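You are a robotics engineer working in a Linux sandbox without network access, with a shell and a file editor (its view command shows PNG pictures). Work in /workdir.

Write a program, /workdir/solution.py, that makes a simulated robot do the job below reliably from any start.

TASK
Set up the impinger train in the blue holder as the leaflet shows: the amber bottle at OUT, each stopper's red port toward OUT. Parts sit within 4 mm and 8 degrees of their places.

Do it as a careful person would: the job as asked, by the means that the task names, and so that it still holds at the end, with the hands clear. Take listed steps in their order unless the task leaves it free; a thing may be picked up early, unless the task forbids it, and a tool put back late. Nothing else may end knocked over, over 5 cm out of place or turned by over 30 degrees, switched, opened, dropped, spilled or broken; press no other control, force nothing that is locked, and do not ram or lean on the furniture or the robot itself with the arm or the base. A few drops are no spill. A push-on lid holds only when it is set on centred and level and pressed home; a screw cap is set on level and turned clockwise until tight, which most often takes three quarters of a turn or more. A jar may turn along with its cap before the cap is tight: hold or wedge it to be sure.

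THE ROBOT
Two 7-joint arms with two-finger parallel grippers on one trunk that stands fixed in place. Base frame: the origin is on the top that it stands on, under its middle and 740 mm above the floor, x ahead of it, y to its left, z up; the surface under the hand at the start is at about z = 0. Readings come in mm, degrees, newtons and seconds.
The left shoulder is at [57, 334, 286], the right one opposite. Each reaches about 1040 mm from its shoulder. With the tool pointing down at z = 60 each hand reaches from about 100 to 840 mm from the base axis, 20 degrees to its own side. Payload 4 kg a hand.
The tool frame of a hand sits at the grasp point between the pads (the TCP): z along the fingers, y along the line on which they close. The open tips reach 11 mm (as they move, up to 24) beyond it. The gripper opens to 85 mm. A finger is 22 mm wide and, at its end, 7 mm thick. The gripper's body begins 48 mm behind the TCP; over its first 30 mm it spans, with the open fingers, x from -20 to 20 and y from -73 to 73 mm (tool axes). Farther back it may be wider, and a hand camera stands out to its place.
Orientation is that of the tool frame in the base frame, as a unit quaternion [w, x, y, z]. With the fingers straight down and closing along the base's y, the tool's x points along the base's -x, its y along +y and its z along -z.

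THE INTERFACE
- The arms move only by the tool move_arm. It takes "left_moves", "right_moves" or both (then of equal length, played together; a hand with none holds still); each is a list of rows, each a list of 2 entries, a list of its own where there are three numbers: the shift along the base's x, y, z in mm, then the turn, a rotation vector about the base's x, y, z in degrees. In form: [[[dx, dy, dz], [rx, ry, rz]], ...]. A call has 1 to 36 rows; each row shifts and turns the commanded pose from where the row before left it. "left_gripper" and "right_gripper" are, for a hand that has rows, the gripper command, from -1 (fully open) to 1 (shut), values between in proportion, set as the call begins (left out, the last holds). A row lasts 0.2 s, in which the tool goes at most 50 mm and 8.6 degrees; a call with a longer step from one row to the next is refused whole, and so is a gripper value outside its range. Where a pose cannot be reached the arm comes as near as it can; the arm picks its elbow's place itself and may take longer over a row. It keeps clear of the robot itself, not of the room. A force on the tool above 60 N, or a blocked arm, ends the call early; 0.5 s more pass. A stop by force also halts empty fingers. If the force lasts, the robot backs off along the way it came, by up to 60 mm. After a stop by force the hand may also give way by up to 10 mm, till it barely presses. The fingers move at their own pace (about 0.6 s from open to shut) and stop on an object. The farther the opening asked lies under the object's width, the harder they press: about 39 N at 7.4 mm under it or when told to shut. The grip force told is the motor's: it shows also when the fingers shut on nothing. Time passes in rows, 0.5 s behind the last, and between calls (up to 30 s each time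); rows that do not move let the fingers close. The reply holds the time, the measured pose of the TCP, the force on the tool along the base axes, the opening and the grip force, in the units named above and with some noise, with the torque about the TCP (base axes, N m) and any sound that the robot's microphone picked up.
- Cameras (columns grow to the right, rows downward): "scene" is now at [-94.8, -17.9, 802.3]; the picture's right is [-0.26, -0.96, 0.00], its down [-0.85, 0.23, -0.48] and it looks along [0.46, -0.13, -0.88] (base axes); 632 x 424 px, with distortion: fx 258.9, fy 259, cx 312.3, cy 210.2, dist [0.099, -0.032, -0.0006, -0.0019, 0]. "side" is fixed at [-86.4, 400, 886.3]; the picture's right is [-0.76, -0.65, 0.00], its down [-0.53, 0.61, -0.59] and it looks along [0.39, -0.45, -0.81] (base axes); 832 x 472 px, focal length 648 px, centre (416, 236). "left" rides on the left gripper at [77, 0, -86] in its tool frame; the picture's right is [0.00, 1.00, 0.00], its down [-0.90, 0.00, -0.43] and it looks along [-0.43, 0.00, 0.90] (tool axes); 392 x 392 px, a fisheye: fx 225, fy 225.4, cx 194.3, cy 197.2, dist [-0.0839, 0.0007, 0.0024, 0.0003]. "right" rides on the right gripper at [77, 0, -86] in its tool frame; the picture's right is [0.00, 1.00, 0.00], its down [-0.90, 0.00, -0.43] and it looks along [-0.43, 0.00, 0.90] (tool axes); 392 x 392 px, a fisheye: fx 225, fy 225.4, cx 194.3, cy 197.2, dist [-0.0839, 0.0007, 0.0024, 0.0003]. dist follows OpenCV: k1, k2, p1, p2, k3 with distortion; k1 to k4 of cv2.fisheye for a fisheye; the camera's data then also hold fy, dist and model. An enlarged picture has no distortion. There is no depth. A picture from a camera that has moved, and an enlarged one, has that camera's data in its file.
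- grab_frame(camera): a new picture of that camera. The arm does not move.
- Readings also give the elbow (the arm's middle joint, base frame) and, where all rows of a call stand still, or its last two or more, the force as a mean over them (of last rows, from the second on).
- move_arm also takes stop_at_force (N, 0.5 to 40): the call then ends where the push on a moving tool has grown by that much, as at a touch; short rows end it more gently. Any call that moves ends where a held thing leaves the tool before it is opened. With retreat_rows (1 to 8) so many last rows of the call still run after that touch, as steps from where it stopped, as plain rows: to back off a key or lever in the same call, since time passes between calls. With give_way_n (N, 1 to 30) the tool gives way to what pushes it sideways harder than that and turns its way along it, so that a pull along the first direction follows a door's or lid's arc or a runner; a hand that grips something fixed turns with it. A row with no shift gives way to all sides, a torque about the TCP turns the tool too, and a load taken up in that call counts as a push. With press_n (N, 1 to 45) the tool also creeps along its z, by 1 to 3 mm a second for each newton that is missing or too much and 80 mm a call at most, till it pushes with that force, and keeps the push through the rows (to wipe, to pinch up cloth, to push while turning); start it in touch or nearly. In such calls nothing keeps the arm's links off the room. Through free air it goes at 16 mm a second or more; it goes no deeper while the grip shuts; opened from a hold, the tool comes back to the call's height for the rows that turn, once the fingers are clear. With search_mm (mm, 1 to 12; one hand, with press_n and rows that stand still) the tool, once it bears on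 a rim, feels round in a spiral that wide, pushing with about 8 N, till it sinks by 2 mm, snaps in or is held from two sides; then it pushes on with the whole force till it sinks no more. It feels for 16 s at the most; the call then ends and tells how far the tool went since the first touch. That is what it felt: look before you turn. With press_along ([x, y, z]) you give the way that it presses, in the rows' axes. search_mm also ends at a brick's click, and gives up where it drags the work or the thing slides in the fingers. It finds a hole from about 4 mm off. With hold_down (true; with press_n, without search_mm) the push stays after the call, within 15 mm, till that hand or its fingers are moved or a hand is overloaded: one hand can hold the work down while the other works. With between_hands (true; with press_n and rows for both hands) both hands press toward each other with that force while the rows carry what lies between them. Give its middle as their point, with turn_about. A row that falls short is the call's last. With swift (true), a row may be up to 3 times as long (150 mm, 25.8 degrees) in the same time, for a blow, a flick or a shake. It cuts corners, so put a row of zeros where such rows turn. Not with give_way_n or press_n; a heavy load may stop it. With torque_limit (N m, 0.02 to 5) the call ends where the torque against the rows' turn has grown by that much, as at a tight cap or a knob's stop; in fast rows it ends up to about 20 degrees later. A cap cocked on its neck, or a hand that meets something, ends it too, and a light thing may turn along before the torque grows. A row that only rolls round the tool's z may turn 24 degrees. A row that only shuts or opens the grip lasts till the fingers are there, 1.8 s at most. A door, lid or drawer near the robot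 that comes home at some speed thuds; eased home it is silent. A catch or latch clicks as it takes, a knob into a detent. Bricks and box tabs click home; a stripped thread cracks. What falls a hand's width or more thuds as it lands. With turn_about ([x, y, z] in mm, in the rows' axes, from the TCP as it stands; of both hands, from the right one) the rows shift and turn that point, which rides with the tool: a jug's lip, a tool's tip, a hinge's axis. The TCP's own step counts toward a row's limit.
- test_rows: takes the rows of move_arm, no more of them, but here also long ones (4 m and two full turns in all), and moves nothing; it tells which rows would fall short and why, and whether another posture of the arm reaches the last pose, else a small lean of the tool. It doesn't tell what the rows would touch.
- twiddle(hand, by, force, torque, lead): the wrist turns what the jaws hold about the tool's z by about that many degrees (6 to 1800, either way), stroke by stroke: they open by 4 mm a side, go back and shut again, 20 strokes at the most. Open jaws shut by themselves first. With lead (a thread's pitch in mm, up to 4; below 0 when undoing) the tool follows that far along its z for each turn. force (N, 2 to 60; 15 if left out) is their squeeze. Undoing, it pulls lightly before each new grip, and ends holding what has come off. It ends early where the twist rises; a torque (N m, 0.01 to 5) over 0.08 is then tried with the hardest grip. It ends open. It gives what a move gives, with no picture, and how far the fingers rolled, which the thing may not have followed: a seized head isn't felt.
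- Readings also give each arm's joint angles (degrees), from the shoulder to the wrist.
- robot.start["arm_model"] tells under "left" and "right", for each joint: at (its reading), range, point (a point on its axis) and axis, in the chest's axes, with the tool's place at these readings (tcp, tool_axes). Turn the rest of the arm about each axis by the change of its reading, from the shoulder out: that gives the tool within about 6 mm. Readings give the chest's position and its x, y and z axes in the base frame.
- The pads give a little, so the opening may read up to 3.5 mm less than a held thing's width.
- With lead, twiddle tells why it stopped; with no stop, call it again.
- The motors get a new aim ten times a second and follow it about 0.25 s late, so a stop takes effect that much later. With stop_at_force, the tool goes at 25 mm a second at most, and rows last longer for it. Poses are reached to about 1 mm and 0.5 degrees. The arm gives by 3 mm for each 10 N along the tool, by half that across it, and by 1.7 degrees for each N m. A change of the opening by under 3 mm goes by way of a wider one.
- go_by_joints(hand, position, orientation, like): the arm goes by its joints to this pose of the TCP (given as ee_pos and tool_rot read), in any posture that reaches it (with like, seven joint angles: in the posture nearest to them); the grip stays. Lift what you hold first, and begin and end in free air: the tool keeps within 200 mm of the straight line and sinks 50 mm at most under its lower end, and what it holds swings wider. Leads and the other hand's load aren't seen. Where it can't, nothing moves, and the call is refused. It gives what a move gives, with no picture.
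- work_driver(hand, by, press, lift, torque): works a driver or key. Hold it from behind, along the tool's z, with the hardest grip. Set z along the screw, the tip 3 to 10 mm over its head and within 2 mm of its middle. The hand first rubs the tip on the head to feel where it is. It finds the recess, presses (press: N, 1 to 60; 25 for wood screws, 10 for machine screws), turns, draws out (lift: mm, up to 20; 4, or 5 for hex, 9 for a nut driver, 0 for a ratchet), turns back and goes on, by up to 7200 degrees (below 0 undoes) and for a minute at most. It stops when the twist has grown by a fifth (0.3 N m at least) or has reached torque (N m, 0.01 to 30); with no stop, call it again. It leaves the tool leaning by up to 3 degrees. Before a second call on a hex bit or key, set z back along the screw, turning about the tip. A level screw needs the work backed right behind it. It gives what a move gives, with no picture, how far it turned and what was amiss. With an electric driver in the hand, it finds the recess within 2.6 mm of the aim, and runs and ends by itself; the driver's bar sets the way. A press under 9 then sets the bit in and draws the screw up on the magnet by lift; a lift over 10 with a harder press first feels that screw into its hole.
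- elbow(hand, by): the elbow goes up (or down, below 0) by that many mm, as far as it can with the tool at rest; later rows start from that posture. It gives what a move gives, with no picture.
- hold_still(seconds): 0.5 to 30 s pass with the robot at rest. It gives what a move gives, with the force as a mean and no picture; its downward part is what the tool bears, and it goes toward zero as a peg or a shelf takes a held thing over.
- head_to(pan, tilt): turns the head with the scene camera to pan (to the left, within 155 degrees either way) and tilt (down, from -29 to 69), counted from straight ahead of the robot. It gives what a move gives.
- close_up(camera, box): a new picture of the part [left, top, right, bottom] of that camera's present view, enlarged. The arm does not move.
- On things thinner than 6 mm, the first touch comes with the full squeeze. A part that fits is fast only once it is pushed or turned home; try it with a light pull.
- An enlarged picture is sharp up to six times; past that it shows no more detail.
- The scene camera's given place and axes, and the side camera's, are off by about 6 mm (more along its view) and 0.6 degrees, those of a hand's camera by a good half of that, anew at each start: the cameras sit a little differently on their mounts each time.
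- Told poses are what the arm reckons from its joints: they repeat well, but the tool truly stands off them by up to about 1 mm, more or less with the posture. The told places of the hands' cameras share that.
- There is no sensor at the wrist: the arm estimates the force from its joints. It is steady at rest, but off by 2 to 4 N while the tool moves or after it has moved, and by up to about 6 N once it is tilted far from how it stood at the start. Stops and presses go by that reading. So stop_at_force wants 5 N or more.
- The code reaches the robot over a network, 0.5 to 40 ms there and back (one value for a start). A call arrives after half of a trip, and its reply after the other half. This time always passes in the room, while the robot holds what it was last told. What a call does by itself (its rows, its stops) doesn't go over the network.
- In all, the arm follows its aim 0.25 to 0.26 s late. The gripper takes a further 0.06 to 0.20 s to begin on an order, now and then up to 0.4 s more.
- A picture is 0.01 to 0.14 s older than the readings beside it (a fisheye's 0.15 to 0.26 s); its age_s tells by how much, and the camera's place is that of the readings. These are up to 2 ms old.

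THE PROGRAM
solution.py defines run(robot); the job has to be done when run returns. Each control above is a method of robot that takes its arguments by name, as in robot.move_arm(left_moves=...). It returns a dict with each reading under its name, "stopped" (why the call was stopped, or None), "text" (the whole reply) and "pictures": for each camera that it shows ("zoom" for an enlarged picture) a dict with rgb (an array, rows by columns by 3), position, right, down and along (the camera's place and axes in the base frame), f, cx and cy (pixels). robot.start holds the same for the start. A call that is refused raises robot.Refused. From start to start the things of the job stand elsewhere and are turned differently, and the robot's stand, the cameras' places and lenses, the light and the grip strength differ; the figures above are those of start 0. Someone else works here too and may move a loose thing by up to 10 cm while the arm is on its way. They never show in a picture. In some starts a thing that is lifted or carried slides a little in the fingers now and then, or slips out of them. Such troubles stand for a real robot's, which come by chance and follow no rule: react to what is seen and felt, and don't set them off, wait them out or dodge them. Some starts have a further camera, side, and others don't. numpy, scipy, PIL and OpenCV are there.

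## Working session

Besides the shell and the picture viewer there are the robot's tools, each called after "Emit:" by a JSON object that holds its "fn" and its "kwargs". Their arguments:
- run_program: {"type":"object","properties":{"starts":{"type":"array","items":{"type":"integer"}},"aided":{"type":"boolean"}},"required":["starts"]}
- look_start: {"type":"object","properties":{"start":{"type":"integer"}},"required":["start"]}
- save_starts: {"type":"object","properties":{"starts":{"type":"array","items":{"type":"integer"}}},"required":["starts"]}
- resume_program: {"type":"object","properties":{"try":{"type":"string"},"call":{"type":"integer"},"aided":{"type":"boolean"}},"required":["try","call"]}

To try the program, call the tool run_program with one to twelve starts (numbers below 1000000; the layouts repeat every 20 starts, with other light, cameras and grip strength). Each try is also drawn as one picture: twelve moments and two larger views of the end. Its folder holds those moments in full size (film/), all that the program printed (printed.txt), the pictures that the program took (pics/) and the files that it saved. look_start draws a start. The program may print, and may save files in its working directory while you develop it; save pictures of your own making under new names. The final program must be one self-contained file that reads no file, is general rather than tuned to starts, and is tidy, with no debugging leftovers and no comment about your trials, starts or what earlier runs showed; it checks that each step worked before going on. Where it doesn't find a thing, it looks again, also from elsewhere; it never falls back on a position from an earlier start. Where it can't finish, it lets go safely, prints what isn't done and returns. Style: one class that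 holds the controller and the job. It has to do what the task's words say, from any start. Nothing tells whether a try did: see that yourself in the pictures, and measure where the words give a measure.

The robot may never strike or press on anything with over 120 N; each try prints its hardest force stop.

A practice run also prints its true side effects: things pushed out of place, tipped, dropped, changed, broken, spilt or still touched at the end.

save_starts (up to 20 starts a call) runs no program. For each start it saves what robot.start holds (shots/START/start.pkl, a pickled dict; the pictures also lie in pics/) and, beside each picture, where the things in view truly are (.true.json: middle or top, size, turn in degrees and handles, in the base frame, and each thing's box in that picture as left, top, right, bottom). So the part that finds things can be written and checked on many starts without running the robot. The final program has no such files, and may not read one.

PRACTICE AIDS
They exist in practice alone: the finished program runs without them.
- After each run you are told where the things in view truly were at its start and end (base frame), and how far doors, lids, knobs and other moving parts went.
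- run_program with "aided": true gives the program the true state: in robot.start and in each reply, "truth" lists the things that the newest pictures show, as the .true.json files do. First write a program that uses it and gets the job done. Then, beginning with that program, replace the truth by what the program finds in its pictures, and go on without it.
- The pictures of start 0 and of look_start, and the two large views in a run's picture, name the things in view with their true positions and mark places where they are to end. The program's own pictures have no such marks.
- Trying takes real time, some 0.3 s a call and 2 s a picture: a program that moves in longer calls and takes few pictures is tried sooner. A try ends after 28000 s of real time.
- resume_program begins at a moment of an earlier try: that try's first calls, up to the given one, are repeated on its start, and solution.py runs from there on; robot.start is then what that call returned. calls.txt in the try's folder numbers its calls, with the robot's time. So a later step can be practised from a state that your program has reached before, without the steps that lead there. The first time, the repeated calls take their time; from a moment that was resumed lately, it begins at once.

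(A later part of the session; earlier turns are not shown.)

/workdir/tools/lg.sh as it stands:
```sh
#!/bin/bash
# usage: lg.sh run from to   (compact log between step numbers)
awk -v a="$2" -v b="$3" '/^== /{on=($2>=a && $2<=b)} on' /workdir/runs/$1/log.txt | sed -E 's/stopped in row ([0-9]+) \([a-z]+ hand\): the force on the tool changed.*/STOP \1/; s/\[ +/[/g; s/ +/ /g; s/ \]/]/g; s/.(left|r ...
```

```bash
cd /workdir; tools/lg.sh 007_start6 10 13 | grep -v ' [lr] 2 ' | cut -c1-170 | head -150
```

```text
== 10 dip tube try 1 real 725 cpu 68
309 t556 l 16 [-9.5 325.8 100.7] {g-0.41} -> [306.2 255.2 282.5] F [-1.7 0.4 0] w 60.4 0.1 
 note #310 dip(325,259):70 dip(285,259):65 clear(282,384):38
 take dip tube [324.8 259.5 6] left cost 39 lean 0/0 w 14 direct True
311 t560 l 6 [18.6 4.3 -109.5] {g0.34} -> [326 258.9 172.9] F [1.1 -0.6 -0.5] w 27.6 0.0 
 fit #312 head s 0.74 d [-0.2 -0.4 0] r [0 0 0] c [324.6 259.1 64] err [-0.4 -0.9 0] yaw 0.0/90.0 tilt 0.0/0
314 t564 l 11 [0.6 -0.3 -39.3] {saf9} -> [324.8 259.7 133.3] F [-0.4 0.4 1.7] w 27.6 0.1 
 fit #315 head s 0.68 d [0 0.4 0] r [0 0 0] c [324.6 259.5 64] err [-0.4 -0.5 0] yaw 0.0/90.0 tilt 0.0/0
320 t570 l 4 [0 0 0] {g0.88} -> [324.7 259.8 132.5] F [-0.5 0.1 0.2] w 13.6 27.8 
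321 t573 l 14 [0 0 135] -> [324.6 259.3 267.4] F [-0.7 0.9 -0.6] w 13.6 28.2 
322 t578 l 21 [-8.4 -347.1 0.1] -> [316.6 -87.4 266.5] F [0.1 -0.6 0.7] w 13.6 27.9 
 fit #323 stopper s 0.74 d [-0.8 -1.1 0] r [0 0 0.1] c [315.4 -141.2 112] err [-0.6 -0.2 -2] yaw -89.8/-90.0 tilt 0.0/0
 fit #323 dip tube s 0.51 d [-0.2 1.4 -1.3] r [-0.4 0.2 0] c [315.9 -87.9 196.7] err [-1.1 0.1 -1.3] yaw -104.4/-15.0 tilt 0.7/1
324 t580 l 8 [0.2 -45.4 -17.7] -> [316.4 -132.9 249.1] F [-0.5 -0.4 0.9] w 13.6 27.8 
 fit #325 stopper s 0.69 d [-0.5 0.4 0] r [0 0 0.7] c [315 -140.8 112] err [-1 0.2 -2] yaw -89.1/-90.0 tilt 0.0/0
 fit #325 dip tube s 0.55 d [0 -0.3 -0.5] r [0 0.1 0] c [315.1 -133.3 178.8] err [-0.9 0.7 -1.2] yaw -104.8/-15.0 tilt 0.4/0
330 t591 l 29 [0 0 -108] {saf12} -> [316.4 -133.3 144.9] F [-2.2 -0.6 6.3] w 13.6 27.5 
331 t592 l 3 [0 0 0] {g0.49} -> [316.5 -133.3 144.8] F [-0.5 -0.7 1.2] w 21.6 0.0 
332 t594 l 7 [0.1 -0.3 40] -> [315.9 -133.8 181.9] F [-0.1 -0.6 -0.6] w 21.6 0.1 
 fit #333 head s 0.67 d [-0.2 0 0.1] r [0.8 -0.6 0] c [315.6 -132.7 74.7] err [-0.4 0.3 -1.3] yaw -105.3/-16.0 tilt 0.9/0
 done
== 11 dip tube try 1 real 785 cpu 73
334 t600 l 14 [-14 403 100.7] {g-0.41} -> [302.1 268.7 282.1] F [0.5 -0.2 1] w 60.4 0.0 
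 note #335 dip(284,260):71 clear(251,379):36
 take dip tube [284.5 259.9 6] left cost 58 lean 10/10 w 14 direct True
336 t605 l 6 [-8.8 -3.7 -109] {g0.34} -> [292.6 265.5 172.9] F [-0.2 0.3 0.4] w 28.4 0.1 
 fit #337 head s 0.79 d [0.6 -0.1 0] r [0 0 0] c [285.1 259.8 64] err [0.1 -0.2 0] yaw 0.0/90.0 tilt 0.0/0
339 t608 l 11 [-6.4 -4.2 -39.2] {saf9} -> [287.9 261.4 133.8] F [0.8 0.1 1.1] w 28.4 0.0 
 fit #340 head s 0.78 d [-0.2 -0.1 0] r [0 0 0] c [284.9 259.7 64] err [-0.1 -0.3 0] yaw 0.0/90.0 tilt 0.0/0
345 t614 l 4 [0 0 0] {g0.88} -> [287.6 261.8 133.2] F [0.1 0.2 -0.2] w 13.6 29.2 
346 t617 l 14 [0 0 135] -> [287.2 261.3 268.6] F [0.1 0.5 -0.2] w 13.6 29.4 
347 t622 l 19 [29.5 -410.8 -0.4] -> [316.4 -149.3 267.7] F [-1.6 -0.8 1.3] w 13.6 29.1 
 fit #348 stopper s 0.85 d [-2.4 1.1 0] r [0 0 0] c [314.3 -204.4 112] err [-0.7 -0.4 -2] yaw -90.5/-90.0 tilt 0.0/0
 fit #348 dip tube s 0.55 d [0.7 1 -0.9] r [0.1 -0.6 0] c [315.2 -150.7 197.6] err [-0.8 0.3 -0.4] yaw 59.9/151.0 tilt 1.0/1
349 t624 l 8 [-1 -43.9 -18.6] -> [315.5 -193.2 249.2] F [-0.1 0.1 1.7] w 13.6 29.3 
 fit #350 stopper s 0.74 d [-0.1 0.3 0] r [0 0 0.4] c [314.3 -204.1 112] err [-0.7 -0.1 -2] yaw -90.1/-90.0 tilt 0.0/0
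 fit #350 dip tube s 0.54 d [0 -0.2 0] r [0.1 -0.2 0] c [314.5 -195.8 179.1] err [-0.5 0.2 -0.9] yaw 60.4/151.0 tilt 0.1/0
355 t634 l 29 [0 0 -108] {saf12} -> [316.1 -193.5 145.5] F [-1.1 1.4 6.9] w 13.6 29.4 
356 t636 l 3 [0 0 0] {g0.49} -> [316.1 -193.4 145.4] F [0.1 0.9 0.5] w 21.6 0.0 
357 t638 l 7 [-0.1 7.4 39.3] -> [315.9 -185.2 180.5] F [0.5 0.3 0.1] w 21.6 0.1 
 fit #358 head s 0.63 d [-0.5 -0.2 0.4] r [-0.2 -0.1 0] c [314.7 -196.7 75.8] err [-0.3 -0.7 -0.2] yaw 60.5/151.0 tilt 0.2/0
 done
== 12 glass bend try 1 real 842 cpu 78
359 t644 l 27 [-15.9 805.2 239.5] -> [299 619.8 420] F [0 -0.2 -0.4] w 21.6 0.1 
360 t647 r 10 [118.6 221.8 -169.9] {g-0.41} -> [418.6 -398 250.4] F [1.3 0.8 2] w 60.4 0.1 
 note #361 glass(439,-399):69
 take glass bend [439.3 -398.9 0] right cost 38 lean 0/0 w 12 direct True
362 t651 r 7 [20.7 -0.9 -162.9] {g0.39} -> [439.6 -398.9 87.6] F [-0.1 0.8 1.8] w 26.4 0.0 
 fit #363 glass bend s 0.76 d [-0.4 -0.1 0] r [0 0 -0.1] c [438.9 -399.1 20] err [0.9 -0.1 0] yaw 173.2/-7.0 tilt 0.0/0
364 t654 r 11 [-0.7 -0.2 -40.1] {saf9} -> [438.3 -399 46.6] F [1.8 -0.1 2.8] w 26.4 0.1 
 fit #365 glass bend s 0.74 d [0 -0.1 0] r [0 0 0] c [438.9 -399.1 20] err [0.9 -0.1 0] yaw 173.2/-7.0 tilt 0.0/0
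370 t660 r 4 [0 0 0] {g0.93} -> [439.8 -398.9 48.1] F [0.3 0.2 1.9] w 12.0 30.6 
371 t662 r 6 [0 0 39] -> [439.4 -398.7 86.7] F [1.1 1.2 0] w 12.0 30.3 
372 t667 r 22 [-126.4 391.5 108.4] -> [312.7 -7.6 194.8] F [1.2 0.1 2.5] w 12.0 31.1 
 fit #373 stopper s 0.64 d [1.3 0.9 0] r [0 0 1.4] c [315.1 -16.8 112] err [1.1 1.2 -2] yaw -88.2/-88.0 tilt 0.0/0
 fit #373 head s 0.77 d [0.2 -0.8 0] r [0 0 0] c [316.9 -71 74] err [0.9 1 -2] yaw -15.0/74.0 tilt 0.0/0
 fit #373 glass bend s 0.63 d [0.5 -1 -0.8] r [-0.4 -0.1 -1] c [313.8 -6.2 165.9] err [0.8 0.8 -1.1] yaw 92.4/-87.0 tilt 0.4/0
374 t669 r 7 [2.5 -42 -8.9] -> [314.6 -49.1 185.8] F [-0.1 1.7 1.1] w 12.0 30.9 
 fit #375 stopper s 0.25 d [0.2 0.8 0] r [0 0 1.3] c [315.1 -16 112] err [1.1 2 -2] yaw -86.8/-88.0 tilt 0.0/0
 fit #375 head s 0.52 d [0.1 0.7 0] r [0 0 0] c [316.9 -70.3 74] err [0.9 1.7 -2] yaw -15.0/74.0 tilt 0.0/0
 fit #375 glass bend s 0.55 d [0 -0.3 -0.3] r [0.3 0 0.1] c [315.6 -47.6 156.6] err [1.6 1.4 -1.4] yaw 91.9/-87.0 tilt 0.4/0
380 t676 r 12 [0 0 -22] {saf12} -> [315.4 -48.8 170.2] F [1.6 0.5 3.1] w 12.0 30.5 STOP 12
381 t693 r 3 [0 0 0] {'press_n': 15, 'search_mm': 3} -> [318.2 -49.4 170.5] F [-0.6 2.6 9.4] w 12.0 30.8 the right tool went since the first touch: [2.6, -0.4, 0.2]
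382 t695 r 5 [0 0 15.7] -> [317.7 -50.3 183] F [0.8 0.2 0.1] w 12.0 31.3 
 fit #383 stopper s 0.22 d [-0.5 1.4 0] r [0 0 -6.1] c [315.5 -15.4 112] err [0.5 1.6 -2] yaw -94.3/-84.0 tilt 0.0/0
 fit #383 head s 0.57 d [-0.2 0.5 0] r [0 0 0] c [316.7 -69.7 74] err [0.7 1.3 -2] yaw -15.0/79.0 tilt 0.0/0
 fit #383 glass bend s 0.58 d [0.2 0.4 -0.1] r [0.5 0 0.1] c [318.4 -48.7 153.7] err [0.4 1.3 -1.3] yaw 91.9/-87.0 tilt 0.3/0
384 t696 r 3 [-2.5 1.1 3.3] -> [315.3 -48.7 186] F [0.2 0 0.1] w 12.0 31.2 
388 t702 r 12 [0 0 -22] {saf12} -> [315.6 -49.1 170.4] F [0.6 0.8 1.8] w 12.0 30.8 STOP 12
389 t719 r 3 [0 0 0] {'press_n': 15, 'search_mm': 3} -> [318 -48.6 170.1] F [-0.5 2.7 9.4] w 12.0 30.4 the right tool went since the first touch: [2.3, 0.2, 0.2]
390 t720 r 5 [0 0 16.2] -> [317.8 -49.2 183.8] F [2 0.9 0.5] w 12.0 30.8 
 fit #391 stopper s 0.25 d [1.2 1.2 0] r [0 0 2.3] c [316 -15.7 112] err [1 1.3 -2] yaw -85.8/-81.0 tilt 0.0/0
 fit #391 head s 0.56 d [0.5 -0.1 0] r [0 0 0] c [317.2 -69.9 74] err [0.2 1.1 -2] yaw -15.0/80.0 tilt 0.0/0
 fit #391 glass bend s 0.59 d [0 -0.2 -0.1] r [-0.1 0 0] c [319 -47.5 154.4] err [1 1.5 -1.6] yaw 91.7/-87.0 tilt 0.3/1
392 t722 r 3 [-2.5 -0.1 2.6] -> [315.7 -49.8 185.4] F [1.9 0.3 0.8] w 12.0 30.6 
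396 t727 r 12 [0 0 -22] {saf12} -> [315.7 -49.4 181.7] F [1.3 1 1.8] w 12.0 30.8 STOP 7
397 t744 r 3 [0 0 0] {'press_n': 15, 'search_mm': 3} -> [317.3 -48.1 170.1] F [-1.1 1.2 9.3] w 12.0 30.9 the right tool went since the first touch: [1.8, 0.9, 0.0]
398 t746 r 5 [0 0 16.3] -> [317.7 -48.6 183.4] F [0.9 -0.2 0] w 12.0 30.8 
 !! RuntimeError('the glass bend does not go in')
 NOT DONE
399 t748 r 8 [0 0 76.6] -> [318 -49.1 260.5] F [1.8 -0.1 0.3] w 12.0 30.4 
== 12 glass bend try 2 real 1067 cpu 82
400 t750 r 5 [-5.1 41.7 -64.1] -> [312.9 -7.6 196.1] F [0.3 1.2 1.5] w 12.0 30.4 
 fit #401 stopper s 0.64 d [1.5 0.9 0] r [0 0 4.9] c [315.9 -16 112] err [0.9 1 -2] yaw -83.2/-83.0 tilt 0.0/0
 fit #401 head s 0.73 d [0.2 0 0] r [0 0 0] c [317.4 -69.9 74] err [0.4 0.1 -2] yaw -15.0/81.0 tilt 0.0/0
 fit #401 glass bend s 0.59 d [0 -0.2 0] r [0.4 -0.3 -0.1] c [313.9 -5.7 166.7] err [0.9 1.3 -1.3] yaw 92.0/-87.0 tilt 0.7/1
402 t752 r 8 [3 -41.2 -9.7] -> [315.5 -48.9 186.1] F [0.5 0.4 2.5] w 12.0 30.6 
 fit #403 stopper s 0.31 d [-1.4 1.3 0] r [0 0 -2.7] c [314.9 -14.6 112] err [-0.1 2.4 -2] yaw -86.0/-83.0 tilt 0.0/0
 fit #403 head s 0.54 d [0 0.7 0] r [0 0 0] c [317.4 -69.1 74] err [0.4 0.9 -2] yaw -15.0/81.0 tilt 0.0/0
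 fit #403 glass bend s 0.57 d [0.4 -0.1 0.3] r [0.5 0 0.3] c [316.7 -47 157] err [0.7 1 -1] yaw 91.2/-88.0 tilt 0.5/0
408 t759 r 12 [0 0 -22] {saf12} -> [315.8 -48.3 170.1] F [0.5 0.3 2] w 12.0 30.0 STOP 12
409 t776 r 3 [0 0 0] {'press_n': 15, 'search_mm': 3} -> [317.4 -47.9 170.1] F [0.3 1.5 9] w 12.0 30.1 the right tool went since the first touch: [1.4, -0.1, 0.0]
410 t778 r 5 [0 0 16] -> [317.5 -49.2 183] F [1.9 0.3 -0.1] w 12.0 30.8 
 fit #411 stopper s 0.23 d [-2 1.1 0] r [0 0 1.3] c [312.7 -13.5 112] err [-2.3 3.5 -2] yaw -84.6/-80.0 tilt 0.0/0
 fit #411 head s 0.56 d [0 -0.3 0] r [0 0 0] c [317.4 -69.4 74] err [0.4 0.6 -2] yaw -15.0/82.0 tilt 0.0/0
 fit #411 glass bend s 0.59 d [-0.4 -0.3 -0.4] r [0.3 -0.2 -0.1] c [319 -47.4 153.5] err [1 1.6 -1.5] yaw 92.1/-87.0 tilt 0.3/0
412 t779 r 3 [-2.7 1.2 3.5] -> [315.1 -47.3 186.6] F [1.2 -0.8 1.1] w 12.0 30.6 
416 t785 r 12 [0 0 -22] {saf12} -> [315.5 -47.8 170.1] F [1.8 0.3 3.4] w 12.0 30.5 STOP 12
417 t802 r 3 [0 0 0] {'press_n': 15, 'search_mm': 3} -> [317.8 -47.5 169.9] F [-0.4 0.4 10.9] w 12.0 30.5 the right tool went since the first touch: [2.2, 0.3, 0.1]
418 t804 r 3 [0 0 0] {g0.53} -> [317.7 -47.7 170] F [0.5 0.1 1.8] w 19.6 0.0 
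419 t806 r 7 [-1.2 0 40] -> [316.2 -48.1 206.5] F [-0.3 -0.3 0.7] w 19.6 0.1 
 fit #420 glass bend s 0.70 d [-2.2 -1.6 0.8] r [-0.1 0 -1.1] c [317.3 -47.2 141.2] err [0.3 0.8 -0.8] yaw 90.2/-90.0 tilt 0.3/0
 NOT DONE
== 12 glass bend try 3 real 1199 cpu 83
 take glass bend [317.4 -47.1 121.2] right cost 38 lean 0/0 w 12 direct True
421 t812 r 25 [1 0.6 2.1] {g0.39} -> [316.2 -47.7 208.8] F [0.6 -0.9 1.7] w 25.6 0.1 
 fit #422 glass bend s 0.72 d [-0.1 -0.8 0] r [0 0 -0.1] c [317.2 -48 141.2] err [0.2 0 -0.8] yaw 90.1/-90.0 tilt 0.3/0
425 t816 r 11 [0.9 0.6 -39.9] {saf9} -> [317.9 -48 168.8] F [2 1.9 1.5] w 25.6 0.0 
 fit #426 glass bend s 0.67 d [0.2 0.3 0] r [0 0 0.1] c [317.4 -47.8 141.2] err [0.4 0.2 -0.8] yaw 90.2/-90.0 tilt 0.3/0
431 t822 r 4 [0 0 0] {g0.93} -> [317.9 -47.7 168.9] F [-0.9 0 0.6] w 12.0 28.0 
432 t824 r 6 [0 0 39] -> [317.1 -47.7 208.1] F [2.2 -0.9 -0.3] w 12.0 27.9 
433 t830 r 29 [-2.3 43.2 -13.4] -> [315.2 -5.4 194.4] F [0.7 0.5 2.5] w 12.0 27.8 
 fit #434 stopper s 0.63 d [2 -2.1 0] r [0 0 9.5] c [315.5 -17 112] err [0.5 0 -2] yaw -76.5/-77.0 tilt 0.0/0
 fit #434 head s 0.76 d [-0.1 -0.8 0] r [0 0 0] c [317.3 -70.2 74] err [0.3 -0.2 -2] yaw -15.0/81.0 tilt 0.0/0
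 fit #434 glass bend s 0.63 d [-1.2 -0.3 0.4] r [-2.4 -0.1 -1.2] c [316.8 -6.5 167.1] err [0.8 -0.5 -0.9] yaw -88.3/93.0 tilt 2.5/2
435 t833 r 8 [1.9 -41.3 -10.1] -> [317.4 -46.6 184.6] F [0.9 0.5 1.6] w 12.0 28.1 
 fit #436 stopper s 0.27 d [-0.9 1.5 0] r [0 0 -3] c [315 -15.4 112] err [0 1.6 -2] yaw -79.5/-77.0 tilt 0.0/0
 fit #436 head s 0.54 d [-0.2 1.3 0] r [0 0 0] c [317.2 -69 74] err [0.2 1 -2] yaw -15.0/81.0 tilt 0.0/0
 fit #436 glass bend s 0.52 d [0.1 0.4 3.3] r [-0.9 4.1 1.4] c [317.6 -49.2 160.9] err [0.6 -2.2 2.9] yaw -89.1/91.0 tilt 3.9/0
437 t834 r 3 [0.7 -0.1 -4] -> [317.7 -46.9 180.6] F [0 0.5 2.5] w 12.0 27.8 
441 t839 r 12 [0 0 -22] {saf12} -> [318.2 -45.6 177.6] F [0.7 0.3 2.1] w 12.0 28.2 STOP 8
442 t856 r 3 [0 0 0] {'press_n': 15, 'search_mm': 3} -> [318.1 -44.6 176.6] F [-0.2 -5 11] w 12.0 27.3 the right tool went since the first touch: [-0.9, 1.1, 0.0]
443 t857 r 3 [0 0 4] -> [317.4 -44.1 177] F [1 -2.2 2] w 12.0 27.4 
 fit #444 stopper s 0.21 d [-1.4 -2.6 0] r [0 0 2.1] c [313.8 -19.7 112] err [-0.2 -3.7 -2] yaw -74.4/-76.0 tilt 0.0/1
 fit #444 head s 0.23 d [-1.8 0.3 0] r [0 0 0] c [315.3 -68.7 74] err [1.3 1.3 -4] yaw -15.0/78.0 tilt 0.0/9
 fit #444 glass bend s 0.08 d [0 -0.8 0] r [-0.2 -0.3 0.2] c [317.1 -43.5 154.4] err [1.1 -2.5 3.4] yaw -89.7/89.0 tilt 3.0/9
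445 t859 r 3 [2.3 -4.5 0] -> [319 -47 176.5] F [1.9 0.8 2] w 12.0 28.0 
449 t863 r 12 [0 0 -22] {saf12} -> [320 -47.9 175.8] F [1.6 -1 1.9] w 12.0 27.8 STOP 6
450 t880 r 3 [0 0 0] {'press_n': 15, 'search_mm': 3} -> [318.2 -49.6 173.9] F [0.6 -2 11.9] w 12.0 27.8 the right tool went since the first touch: [-1.5, -1.6, -1.1]
 fit #452 stopper s 0.34 d [1.6 -2.6 0] r [0 0 0.1] c [317.1 -19.6 112] err [2.1 -3.6 -2] yaw -76.3/-75.0 tilt 0.0/0
 fit #452 head s 0.26 d [-0.6 3 0] r [0 0 0] c [316.6 -66 74] err [1.6 2 -3] yaw -15.0/76.0 tilt 0.0/2
 fit #452 glass bend s 0.20 d [1.3 -2.3 -3.2] r [0 0 0] c [319.1 -47.2 159.7] err [2.1 -1.2 10.7] yaw -39.3/88.0 tilt 4.6/11
453 t883 r 6 [1.7 0.1 -22.3] -> [321.9 -48.8 165.2] F [-2 -3.5 35.5] w 12.0 26.4 
454 t885 r 5 [-2.7 -0.3 -12.7] -> [316.9 -48.2 142.8] F [2 2.1 10.9] w 13.6 29.9 
455 t886 r 4 [2.3 -0.9 9.7] -> [318.6 -50.3 148] F [0.4 1.1 -0.6] w 13.6 29.4 
456 t887 r 3 [0.6 1.2 4.5] -> [319 -48.7 152.9] F [-0.7 0.1 -0.2] w 13.6 28.8 
457 t890 r 12 [0 0 -22] {saf12} -> [319.5 -48.9 141.2] F [0.9 2.4 1] w 13.6 28.2 STOP 10
458 t907 r 3 [0 0 0] {'press_n': 15, 'search_mm': 3} -> [320.5 -46.4 140.8] F [-1.1 -1.7 9.8] w 13.2 27.6 the right tool went since the first touch: [0.9, 2.2, 0.1]
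459 t908 r 4 [0 0 11.7] -> [320.9 -46.3 148.4] F [0.6 2.1 1.7] w 13.2 27.1 
 !! RuntimeError('the glass bend does not go in')
 NOT DONE
460 t911 r 11 [0 0 111.6] -> [321 -46.2 260.5] F [0.4 -0.2 0.2] w 13.2 27.5 
== 12 glass bend try 4 real 1429 cpu 85
461 t913 r 6 [25 -19.9 -98] -> [345.5 -67.1 161.8] F [-0.6 1.2 0.6] w 13.2 27.1 
462 t915 r 8 [0 0 178.2] -> [345.9 -66.5 340.8] F [0.8 1.1 0.1] w 13.2 27.8 
463 t918 r go_b 0 -> [375.4 -52.8 399.8] F [0 -0.3 0.4] w 13.2 27.0 
464 t921 r 9 [-29.4 -13.3 -237.3] -> [346.1 -66.9 162.7] F [0.7 0 1.9] w 13.2 27.5 
 !! RuntimeError('the arm fell short')
 NOT DONE
465 t923 r 10 [0 0 97.3] -> [346.1 -66.6 259.8] F [0.5 0.5 -0.6] w 13.2 27.6 
```

```bash
cd /workdir; tools/lg.sh 007_start0 0 3 | grep -v ' [lr] 2 ' | cut -c1-170 | grep -E 'STOP|press_n|==|!!|note|take|amber|holder|saf12|stopped' | head -90
```

```text
== 0 clear bottle try 1 real 149 cpu 33
 note #59 stopp(370,108):70 clear(171,20):68 clear(260,189):60 clear(257,79):58
 take clear bottle [256.7 79.1 0] left cost 35 lean 0/0 w 36 direct True
 fit #71 holder s 0.92 d [0 -2.2 0] r [0 0 -0.2] c [315.2 -110.5 20]
 fit #73 holder s 0.77 d [-0.2 0.4 0] r [0 0 0] c [315.1 -110.1 20]
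78 t133 l 17 [0 0 -46] {saf12} -> [315.8 -18.2 104.4] F [-1.4 1.9 6.7] w 35.2 37.6 
== 1 clear bottle try 1 real 200 cpu 37
 note #83 clear(171,20):57
 take clear bottle [171.1 20 0] left cost 35 lean 0/0 w 36 direct True
 fit #95 holder s 0.86 d [0.2 -0.4 0] r [0 0 0.1] c [315.2 -110.5 20]
 fit #97 holder s 0.69 d [-0.1 0.1 0] r [0 0 0] c [315.1 -110.4 20]
102 t168 l 17 [0 0 -46] {saf12} -> [316.1 -80.2 104.1] F [-1.6 1.2 5.4] w 34.7 38.1 
== 2 clear bottle try 1 real 252 cpu 40
 note #107 dip(326,261):61 dip(286,261):60 clear(262,191):55
 take clear bottle [261.7 191.4 0] left cost 97 lean 10/10 w 36 direct True
 fit #121 holder s 0.83 d [0.6 -0.4 0] r [0 0 0.1] c [315.7 -110.8 20]
 fit #123 holder s 0.65 d [0.2 1.1 0] r [0 0 0] c [315.9 -109.7 20]
128 t214 l 17 [0 0 -46] {saf12} -> [312.6 -144.3 138.3] F [-2.7 0.1 -0.1] w 35.2 38.3 STOP 9
129 t223 l 3 [0 0 0] {'press_n': 15, 'search_mm': 3} -> [313.1 -146 104.7] F [-3.1 0.8 0.8] w 35.2 38.0 stopped in row 3 (left hand): it sank and bears again, or is held 
== 3 amber bottle try 1 real 329 cpu 50
 note #134 stopp(371,109):77 amber(399,170):75 dip(365,259):56 dip(405,259):51
 take amber bottle [399.4 169.6 0] left cost 36 lean 0/0 w 36 direct True
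 fit #136 amber bottle s 0.71 d [0.5 -0.7 0] r [0 0 0] c [399.9 168.9 50] err [0.9 -1.1 0] yaw 0.0/105.0 tilt 0.0/0
 fit #138 amber bottle s 0.63 d [-0.5 0.7 0] r [0 0 0] c [399.4 169.7 50] err [0.4 -0.3 0] yaw 0.0/105.0 tilt 0.0/0
 fit #146 holder s 0.70 d [-0.5 -1 0] r [0 0 0] c [315.4 -110.7 20]
 fit #146 amber bottle s 0.31 d [-0.8 1.2 -2] r [-0.3 1.5 0] c [297.9 -140.6 175.2] err [0.9 -2.6 15.2] yaw 0.0/105.0 tilt 1.5/1
 fit #148 holder s 0.54 d [-0.3 0.6 0] r [0 0 -0.1] c [315.2 -110.1 20]
 fit #148 amber bottle s 0.40 d [2.6 0 -2] r [-0.1 0.8 0] c [316.1 -205.9 105.3] err [1.1 -3.9 12.3] yaw 0.0/105.0 tilt 1.6/4
153 t260 l 17 [0 0 -46] {saf12} -> [316.9 -207.5 132] F [-0.8 1 -0.2] w 36.0 38.4 STOP 10
154 t266 l 3 [0 0 0] {'press_n': 15, 'search_mm': 3} -> [319.2 -209.6 117.9] F [-1.1 1.8 0.8] w 36.0 38.9 stopped in row 3 (left hand): it sank and bears again, or is hel
 fit #156 holder s 0.53 d [0.3 0.2 0] r [0 0 0] c [315.4 -109.9 20]
 fit #156 amber bottle s 0.56 d [1.3 -1.2 0.9] r [0.1 -3.5 0] c [317.3 -206.2 98.2] err [-0.7 3.8 -10.8] yaw 0.7/103.0 tilt 1.6/9
161 t275 l 17 [0 0 -46] {saf12} -> [316.7 -206.7 115.8] F [-1.1 -1.4 0.4] w 36.0 38.5 STOP 14
162 t280 l 3 [0 0 0] {'press_n': 15, 'search_mm': 3} -> [317 -203.4 97.9] F [-1.5 1.2 0] w 36.0 38.5 stopped in row 3 (left hand): it sank and bears again, or is held fro
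 fit #165 amber bottle s 0.45 d [-0.4 0.8 1.6] r [0.4 -0.8 0] c [314.9 -197.9 48] err [-0.1 4.1 -8] yaw 0.7/103.0 tilt 2.0/0
== 3 amber bottle try 2 real 406 cpu 54
 take amber bottle [314.9 -196.1 -1.9] left cost 47 lean 2/0 w 36 direct True
 fit #167 amber bottle s 0.38 d [5.6 -7.3 0] r [0 0 0] c [320.6 -205.2 48] err [5.6 -3.2 -8] yaw 0.7/103.0 tilt 2.0/0
 !! RuntimeError('the amber bottle is not where it was')
== 3 amber bottle try 3 real 415 cpu 54
 take amber bottle [320.6 -203.4 -1.9] left cost 47 lean 2/0 w 36 direct True
 fit #171 amber bottle s 0.36 d [-0.5 0.3 0] r [0 0 0] c [320.1 -204.9 48] err [5.1 -2.9 -8] yaw 0.7/103.0 tilt 2.0/0
 !! RuntimeError('the amber bottle is not where it was')
== 3 amber bottle try 4 real 421 cpu 54
 take amber bottle [320.1 -203.1 -1.9] left cost 51 lean 2/0 w 36 direct True
 fit #175 amber bottle s 0.46 d [-0.2 7 0] r [0 0 0] c [319.9 -197.9 48] err [4.9 4.1 -8] yaw 0.7/103.0 tilt 2.0/0
 fit #180 amber bottle s 0.35 d [2.3 1.7 0] r [0 0 0] c [322.2 -196.2 48] err [7.2 5.8 -8] yaw 0.7/103.0 tilt 2.0/0
 fit #188 holder s 0.68 d [-0.1 -0.9 0] r [0 0 0] c [315.3 -110.8 20]
 fit #188 amber bottle s 0.52 d [-3.5 -0.6 2.2] r [-1 -0.7 0] c [300.8 -141.2 178.6] err [-0.2 6.8 -6.4] yaw 60.0/163.0 tilt 1.6/1
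 fit #190 holder s 0.52 d [-0.3 0 0] r [0 0 0] c [315.1 -110.8 20]
 fit #190 amber bottle s 0.51 d [-2.2 0.9 0.3] r [-0.3 1 0] c [316 -206.2 97.7] err [0 2.8 -6.3] yaw 60.0/162.0 tilt 1.2/2
195 t330 l 17 [0 0 -46] {saf12} -> [314.1 -198.8 133.2] F [-1.9 0.6 0.3] w 36.0 31.8 STOP 9
196 t347 l 3 [0 0 0] {'press_n': 15, 'search_mm': 3} -> [312.5 -200.6 132.4] F [1.4 1.2 8.6] w 36.0 31.3 the left tool went since the first touch: [-1.6, -1.5, -0.9]
 fit #198 holder s 0.56 d [0.2 0.5 0] r [0 0 0] c [315.3 -110.3 20]
 fit #198 amber bottle s 0.41 d [1.4 0.6 0.7] r [-0.1 -1 0] c [309.7 -201.6 92.2] err [-1.3 7.4 -5.8] yaw 60.3/163.0 tilt 1.4/7
203 t355 l 17 [0 0 -46] {saf12} -> [316 -200.4 132.1] F [-0.3 0.3 1.3] w 36.0 31.5 STOP 9
204 t372 l 3 [0 0 0] {'press_n': 15, 'search_mm': 3} -> [316.2 -201.6 132] F [-1.5 3.2 5.8] w 36.0 31.5 the left tool went since the first touch: [0.5, -1.6, -0.1]
 fit #206 holder s 0.54 d [0.1 0 0] r [0 0 0] c [315.4 -110.4 20]
 fit #206 amber bottle s 0.35 d [-0.8 -1.6 3.4] r [-0.1 -0.9 0] c [317.7 -204 95.6] err [0.7 7 -2.4] yaw 61.1/163.0 tilt 0.7/6
211 t380 l 17 [0 0 -46] {saf12} -> [313.8 -199.8 131.8] F [-1.9 1.4 2.5] w 36.0 31.4 STOP 9
212 t397 l 3 [0 0 0] {'press_n': 15, 'search_mm': 3} -> [313.1 -201.5 131.5] F [1.8 -0.1 7.6] w 36.0 31.5 the left tool went since the first touch: [-0.8, -1.9, -0.2]
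 !! RuntimeError('the amber bottle does not go in')
== 3 amber bottle try 5 real 554 cpu 55
 fit #216 holder s 0.71 d [-0.3 0 0] r [0 0 0] c [315.1 -110.7 20]
 fit #216 amber bottle s 0.11 d [-1 0.3 -0.6] r [0.1 0.2 0] c [297.9 -139 177.3] err [-1.1 8 -2.7] yaw 60.8/162.0 tilt 1.1/8
 fit #218 holder s 0.00 d [-1.8 -1.4 0] r [0 0 0] c [313.3 -114.2 20]
 fit #218 amber bottle s 0.45 d [-3.2 -1 -4.7] r [0 0 0] c [315.7 -204.3 102.5] err [0.7 6.7 7.5] yaw 109.7/162.0 tilt 1.4/8
221 t411 l 6 [-1.3 4.6 -19] -> [316.4 -207.5 111.4] F [-1.3 0.5 1.5] w 36.0 38.5 stopped in row 3 (left hand): the force on the tool passed its limit at 64 N (the reading
 !! RuntimeError('the hand touched something')
224 t420 l 15 [0 0 -29.4] {saf6} -> [425.6 89.1 69.3] F [-0.6 0.6 0.1] w 35.5 38.9 STOP 2
```

```bash
cd /workdir; tools/lg.sh 007_start0 4 11 | grep -v ' [lr] 2 ' | cut -c1-150 | grep -E 'STOP|press_n|==|!!|saf12|stopped|NOT'; tools/lg.sh 007_start0 12 16 | grep -v ' [lr] 2 ' | cut -c1-170 | head -90
```

```text
== 4 stopper try 1 real 584 cpu 56
248 t456 l 11 [0 0 -20] {saf12} -> [317.3 -18.2 130.3] F [-3 1.9 6.3] w 37.6 38.8 stops so far: 1, the hardest at 64 N
== 5 stopper try 1 real 628 cpu 61
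277 t509 r 11 [0 0 -20] {saf12} -> [315.6 -78.8 131.1] F [-3.3 -2.1 9.6] w 37.6 38.0 stops so far: 1, the hardest at 64 N
== 6 stopper try 1 real 688 cpu 64
302 t549 r 11 [0 0 -20] {saf12} -> [313 -139.3 129.7] F [-1.2 -0.4 0.1] w 37.6 38.6 STOP 11
== 8 dip tube try 1 real 738 cpu 69
327 t595 l 29 [0 0 -108] {saf12} -> [315.6 -10.2 145.5] F [-2.7 1.2 4.2] w 13.1 28.3 stops so far: 1, the hardest at 64 N
== 9 dip tube try 1 real 801 cpu 75
351 t638 l 29 [0 0 -108] {saf12} -> [314.7 -70.3 146.2] F [-2.9 0.3 7.4] w 12.8 29.8 stops so far: 1, the hardest at 64 N
== 10 dip tube try 1 real 859 cpu 82
376 t682 l 29 [0 0 -108] {saf12} -> [314.1 -138.1 145.4] F [-2.3 1.4 7.4] w 14.1 32.6 stops so far: 1, the hardest at 64 N
== 12 glass bend try 1 real 918 cpu 87
380 t688 l 7 [124.3 -18.7 68.7] {g-0.41} -> [439 -162.4 250.1] F [-1.1 -0.7 0.9] w 60.0 0.1 stops so far: 1, the hardest at 64 N
 note #381 inlet(446,-62):65 glass(431,-183):56 glass(386,-58):55
 take glass bend [430.7 -183 0] left cost 48 lean 0/0 w 12 direct True
382 t693 l 7 [-8.3 -20.6 -162.6] {g0.39} -> [429.6 -183.5 87.3] F [-1.2 0 0.6] w 25.9 0.1 stops so far: 1, the hardest at 64 N
 fit #383 glass bend s 0.63 d [0 -0.8 0] r [0 0 -2.1] c [430.7 -183.8 20] err [0.7 -0.8 0] yaw 69.9/-110.0 tilt 0.0/0
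385 t697 l 11 [-0.2 0 -40.6] {saf9} -> [431 -183.4 47.2] F [-0.6 0.8 0.4] w 25.9 0.0 stops so far: 1, the hardest at 64 N
 fit #386 glass bend s 0.64 d [-0.5 -0.5 0] r [0 0 0] c [430.2 -184.3 20] err [0.2 -1.3 0] yaw 69.9/-110.0 tilt 0.0/0
391 t702 l 4 [0 0 0] {g0.93} -> [429.9 -184.6 47.2] F [-0.7 0.5 -0.6] w 12.0 26.2 stops so far: 1, the hardest at 64 N
392 t704 l 6 [0 0 39] -> [429.4 -184.5 86.4] F [-0.9 0.9 0.7] w 12.0 26.5 stops so far: 1, the hardest at 64 N
393 t708 l 17 [-113 178.6 107.8] -> [316.8 -6.4 194.2] F [-1.8 -0.3 0.2] w 12.0 26.7 stops so far: 1, the hardest at 64 N
 fit #394 stopper s 0.60 d [0.1 -0.2 0] r [0 0 1.7] c [315.8 -17.2 112] err [0.8 -0.2 -2] yaw -88.2/-90.0 tilt 0.0/0
 fit #394 head s 0.80 d [-0.7 -1.6 0] r [0 0 0] c [314.6 -71 74] err [0.6 0 -2] yaw -104.6/-21.0 tilt 0.0/0
 fit #394 glass bend s 0.58 d [0 -0.4 -1.3] r [0.9 -1.6 -0.1] c [316.8 -5 165.8] err [0.8 -1 -1.2] yaw 88.6/-92.0 tilt 2.1/1
395 t710 l 7 [-1.9 -42.3 -8.7] -> [315 -48.3 185.4] F [-0.9 1.3 -0.2] w 12.0 26.7 stops so far: 1, the hardest at 64 N
 fit #396 stopper s 0.20 d [-0.4 0.5 0] r [0 0 -1.7] c [315.7 -16.7 112] err [0.7 0.3 -2] yaw -89.9/-90.0 tilt 0.0/0
 fit #396 head s 0.52 d [-0.3 0.4 0] r [0 0 0] c [314.3 -70.5 74] err [0.3 0.5 -2] yaw -104.6/-21.0 tilt 0.0/0
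 fit #396 glass bend s 0.58 d [1.2 0.6 -0.1] r [0.3 1.5 1.2] c [314.7 -47.5 156.8] err [-0.3 0.5 -1.2] yaw 89.3/-92.0 tilt 1.7/2
401 t717 l 12 [0 0 -22] {saf12} -> [314.8 -50.6 169.3] F [-1.8 1.3 11.7] w 12.0 26.1 stops so far: 1, the hardest at 64 N
402 t734 l 3 [0 0 0] {'press_n': 15, 'search_mm': 3} -> [316.2 -49.1 169.3] F [-2.9 -0.2 7.5] w 12.0 26.5 the left tool went since the first touch: [1.0, 1.5, 0.1] | stop
403 t735 l 5 [0 0 16.2] -> [316.7 -47.3 181.6] F [-0.7 -0.4 -1.2] w 12.0 26.7 stops so far: 1, the hardest at 64 N
 fit #404 stopper s 0.14 d [0.8 0.5 0] r [0 0 1.9] c [316.4 -16.7 112] err [1.4 -0.7 -2] yaw -86.2/-84.0 tilt 0.0/0
 fit #404 head s 0.56 d [1 0.6 0] r [0 0 0] c [315.3 -69.9 74] err [0.3 0.1 -2] yaw -104.6/-14.0 tilt 0.0/0
 fit #404 glass bend s 0.53 d [0.5 -0.7 -0.5] r [0.5 0 -0.7] c [317 -45.2 152.6] err [0 -0.2 -1.4] yaw 87.1/-94.0 tilt 0.6/0
405 t737 l 3 [-1.6 -2.6 4.4] -> [314.9 -50.1 185.8] F [0.4 1.6 0.8] w 12.0 26.8 stops so far: 1, the hardest at 64 N
409 t742 l 12 [0 0 -22] {saf12} -> [315 -49.7 169] F [-2.3 3 10.3] w 12.0 26.6 stops so far: 1, the hardest at 64 N
410 t744 l 3 [0 0 0] {g0.53} -> [315 -49.6 169] F [-1.4 1.2 -0.8] w 19.5 0.1 stops so far: 1, the hardest at 64 N
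411 t746 l 7 [-1.2 0.2 40] -> [314 -49.6 204.7] F [-0.6 1.3 -0.1] w 19.5 0.1 stops so far: 1, the hardest at 64 N
 fit #412 glass bend s 0.67 d [0.4 0 -0.3] r [0.2 0.1 -0.2] c [316.1 -47.7 139.7] err [1.1 0.3 -2.3] yaw 88.4/-92.0 tilt 0.2/0
 done
== 13 glass bend try 1 real 1028 cpu 91
413 t751 l 22 [-14 669.6 215.3] -> [299.8 620.3 420.1] F [-1.7 1.5 -0.5] w 19.5 0.0 stops so far: 1, the hardest at 64 N
414 t757 r 25 [164.9 97.9 -169.4] {g-0.41} -> [464.8 -522.1 249.9] F [-3.9 -2.5 -0.1] w 60.5 0.0 stops so far: 1, the hardest at 64 N
 note #415 glass(450,-536):72
 take glass bend [450.1 -535.9 0] right cost 40 lean 0/0 w 12 direct True
416 t761 r 7 [-14.7 -13.8 -162.4] {g0.39} -> [450.1 -536 87.7] F [-1.6 -1.5 1.6] w 26.4 0.1 stops so far: 1, the hardest at 64 N
 fit #417 glass bend s 0.72 d [0.1 0 0] r [0 0 0] c [450.2 -535.9 20] err [0.2 1.1 0] yaw 42.9/-137.0 tilt 0.0/0
418 t764 r 11 [0.1 0.1 -40.2] {saf9} -> [450.4 -536.4 46.8] F [-0.6 -1.8 0.9] w 26.4 0.1 stops so far: 1, the hardest at 64 N
 fit #419 glass bend s 0.69 d [-0.6 -0.4 0] r [0 0 0] c [449.6 -536.2 20] err [-0.4 0.8 0] yaw 42.9/-137.0 tilt 0.0/0
424 t769 r 4 [0 0 0] {g0.93} -> [450.2 -536.2 47.8] F [-1.7 -0.5 0.1] w 12.0 29.6 stops so far: 1, the hardest at 64 N
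425 t771 r 6 [0 0 39] -> [450.3 -536.2 86.8] F [0 -0.2 1.4] w 12.0 30.1 stops so far: 1, the hardest at 64 N
426 t776 r 24 [-133.9 469.4 128] -> [316.6 -67 214.5] F [-2.1 -1.8 1.9] w 12.0 30.7 stops so far: 1, the hardest at 64 N
 fit #427 stopper s 0.66 d [0.1 0.8 0] r [0 0 2.8] c [315.3 -77.6 112] err [0.3 1.4 -2] yaw -85.6/-88.0 tilt 0.0/0
 fit #427 head s 0.84 d [0 -0.9 0] r [0 0 0] c [314.2 -132.6 74] err [1.2 0.4 -2] yaw -44.9/47.0 tilt 0.0/0
 fit #427 glass bend s 0.44 d [1 -0.7 0] r [-0.8 0.4 0] c [317.5 -66.6 186.7] err [-1.5 1.4 -1.3] yaw 87.8/-92.0 tilt 0.5/9
428 t779 r 10 [-2.2 -42.8 -29.7] -> [314.1 -109.6 184.9] F [-1.1 0.4 0.8] w 12.0 30.9 stops so far: 1, the hardest at 64 N
 fit #429 stopper s 0.26 d [-0.2 1.1 0] r [0 0 -1.9] c [315.4 -76.4 112] err [0.4 2.6 -2] yaw -87.5/-88.0 tilt 0.0/0
 fit #429 head s 0.49 d [-0.1 1.1 0] r [0 0 0] c [314.1 -131.5 74] err [1.1 1.5 -2] yaw -44.9/47.0 tilt 0.0/0
 fit #429 glass bend s 0.38 d [-0.2 -0.4 0.7] r [1.1 0.4 -0.8] c [314.9 -109.6 157.8] err [-1.1 0.4 -0.2] yaw 87.0/-92.0 tilt 0.9/9
434 t785 r 12 [0 0 -22] {saf12} -> [314.8 -108.6 181.4] F [-1.7 -0.3 2.6] w 12.0 30.0 STOP 7
435 t802 r 3 [0 0 0] {'press_n': 15, 'search_mm': 3} -> [318 -107.9 180.6] F [-1.9 -0.9 8] w 12.0 30.9 the right tool went since the first touch: [2.7, 0.5, -0.4] | stops
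436 t803 r 3 [0 0 3.5] -> [317.9 -108.4 181.1] F [-1.8 -0.1 2.5] w 12.0 30.2 stops so far: 1, the hardest at 64 N
 fit #437 stopper s 0.29 d [0.5 1.3 0] r [0 0 1.6] c [315.6 -76.3 112] err [0.6 1.7 -2] yaw -84.0/-89.0 tilt 0.0/0
 fit #437 head s 0.11 d [1.6 -1.6 0] r [0 0 0] c [315.7 -133.2 74] err [3.7 1.8 -3] yaw -44.9/43.0 tilt 0.0/7
 fit #437 glass bend s 0.40 d [-1.9 -0.4 0] r [1.8 -2.2 -0.4] c [318.3 -108.8 154.1] err [-1.7 0.2 0.1] yaw 87.4/-91.0 tilt 3.3/10
438 t804 r 3 [-4.4 1.2 2.8] -> [313.4 -107.6 184] F [-1 -1.6 0] w 12.0 30.6 stops so far: 1, the hardest at 64 N
442 t809 r 12 [0 0 -22] {saf12} -> [313.8 -106.8 181.3] F [-1.7 -2.6 1.1] w 12.0 30.3 STOP 6
443 t826 r 3 [0 0 0] {'press_n': 15, 'search_mm': 3} -> [313.2 -104.9 179.9] F [-1.4 -1.2 8.5] w 12.0 30.8 the right tool went since the first touch: [-0.7, 1.9, -1.2] | 
444 t827 r 3 [0 0 4] -> [312.2 -104.9 180.2] F [-0.3 -0.6 0.9] w 12.0 30.2 stops so far: 1, the hardest at 64 N
 fit #445 stopper s 0.29 d [0.8 -3.2 0] r [0 0 -3] c [316.5 -80.8 112] err [-0.5 -3.8 -2] yaw -88.6/-88.0 tilt 0.0/1
 fit #445 head s 0.46 d [-1.3 2.5 0] r [0 0 0] c [312.8 -129 74] err [-0.2 3 -2] yaw -44.9/46.0 tilt 0.0/1
 fit #445 glass bend s 0.29 d [0 0.5 0.8] r [0.9 -0.5 -1] c [312.7 -106.4 154] err [-3.3 0.6 0] yaw 87.4/-90.0 tilt 0.9/13
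446 t828 r 3 [1.2 -1 3] -> [314 -105.3 183.2] F [-2.9 -2.1 0.9] w 12.0 30.4 stops so far: 1, the hardest at 64 N
450 t833 r 12 [0 0 -22] {saf12} -> [314.1 -105 180.6] F [-1 -1.3 0.2] w 12.0 30.4 STOP 6
451 t851 r 3 [0 0 0] {'press_n': 15, 'search_mm': 3} -> [312.8 -106 164.6] F [2.8 0.9 9.3] w 12.0 30.0 the right tool went since the first touch: [-1.7, -1.1, -0.5] | sto
452 t853 r 3 [0 0 0] {g0.53} -> [312.7 -106 164.6] F [0 0.5 -0.7] w 19.5 0.0 stops so far: 1, the hardest at 64 N
453 t855 r 7 [-2.4 1.3 39.9] -> [308.7 -106.1 201.1] F [-1.2 -1 0.3] w 19.5 0.0 stops so far: 1, the hardest at 64 N
 fit #454 glass bend s 0.32 d [-0.8 -1 1] r [0.6 0.2 1.9] c [313 -108.3 139.4] err [-2 -60.3 -2.6] yaw 85.3/-91.0 tilt 1.1/0
 NOT DONE
== 13 glass bend try 2 real 1269 cpu 95
 take glass bend [313.2 -108 119.4] right cost 37 lean 1/0 w 12 direct True
455 t861 r 26 [4 -3.4 5.8] {g0.39} -> [313.1 -110.4 207.1] F [-1.8 -0.5 0.3] w 25.6 0.0 stops so far: 1, the hardest at 64 N
 fit #456 glass bend s 0.25 d [-7.2 2.1 0] r [0 0 2.6] c [305.9 -106.2 139.4] err [-9.1 -58.2 -2.6] yaw 87.8/-91.0 tilt 1.1/0
 !! RuntimeError('the glass bend is not where it was')
 NOT DONE
457 t862 r 3 [0 0 0] {g0.07} -> [313.1 -110.4 207] F [-2.3 -1 0.2] w 39.7 0.1 stops so far: 1, the hardest at 64 N
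458 t864 r 7 [0 0 53] -> [313.1 -109.9 259.9] F [-2.7 -0.3 -0.9] w 39.7 0.2 stops so far: 1, the hardest at 64 N
== 13 glass bend try 3 real 1277 cpu 96
 take glass bend [306 -105.9 119.4] right cost 43 lean 1/0 w 12 direct True
459 t870 r 25 [-7.6 2.5 -53] {g0.39} -> [306.5 -107.8 206.7] F [-1.2 -1.6 1.2] w 25.6 0.2 stops so far: 1, the hardest at 64 N
 fit #460 glass bend s 0.25 d [7.4 -2.2 0] r [0 0 0.4] c [313.2 -108.5 139.4] err [-1.8 -60.5 -2.6] yaw 88.2/-91.0 tilt 1.1/0
 !! RuntimeError('the glass bend is not where it was')
 NOT DONE
461 t871 r 3 [0 0 0] {g0.07} -> [306.5 -107.7 206.8] F [-0.8 -1.8 1.1] w 39.7 0.1 stops so far: 1, the hardest at 64 N
462 t873 r 7 [0 0 53.2] -> [306.9 -108.1 259.5] F [-2 -1.5 1.3] w 39.7 0.1 stops so far: 1, the hardest at 64 N
== 13 glass bend try 4 real 1284 cpu 96
 take glass bend [313.3 -108.1 119.4] right cost 57 lean 9/10 w 12 direct True
463 t879 r 26 [6.3 7.7 -53.2] {g0.39} -> [313.1 -100.4 205.7] F [0.7 -1.4 -0.3] w 25.6 0.1 stops so far: 1, the hardest at 64 N
 fit #464 glass bend s 0.34 d [-7.6 -8 0] r [0 0 -1.6] c [305.7 -116.4 139.4] err [-9.3 -68.4 -2.6] yaw 86.6/-91.0 tilt 1.1/0
 !! RuntimeError('the glass bend is not where it was')
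```

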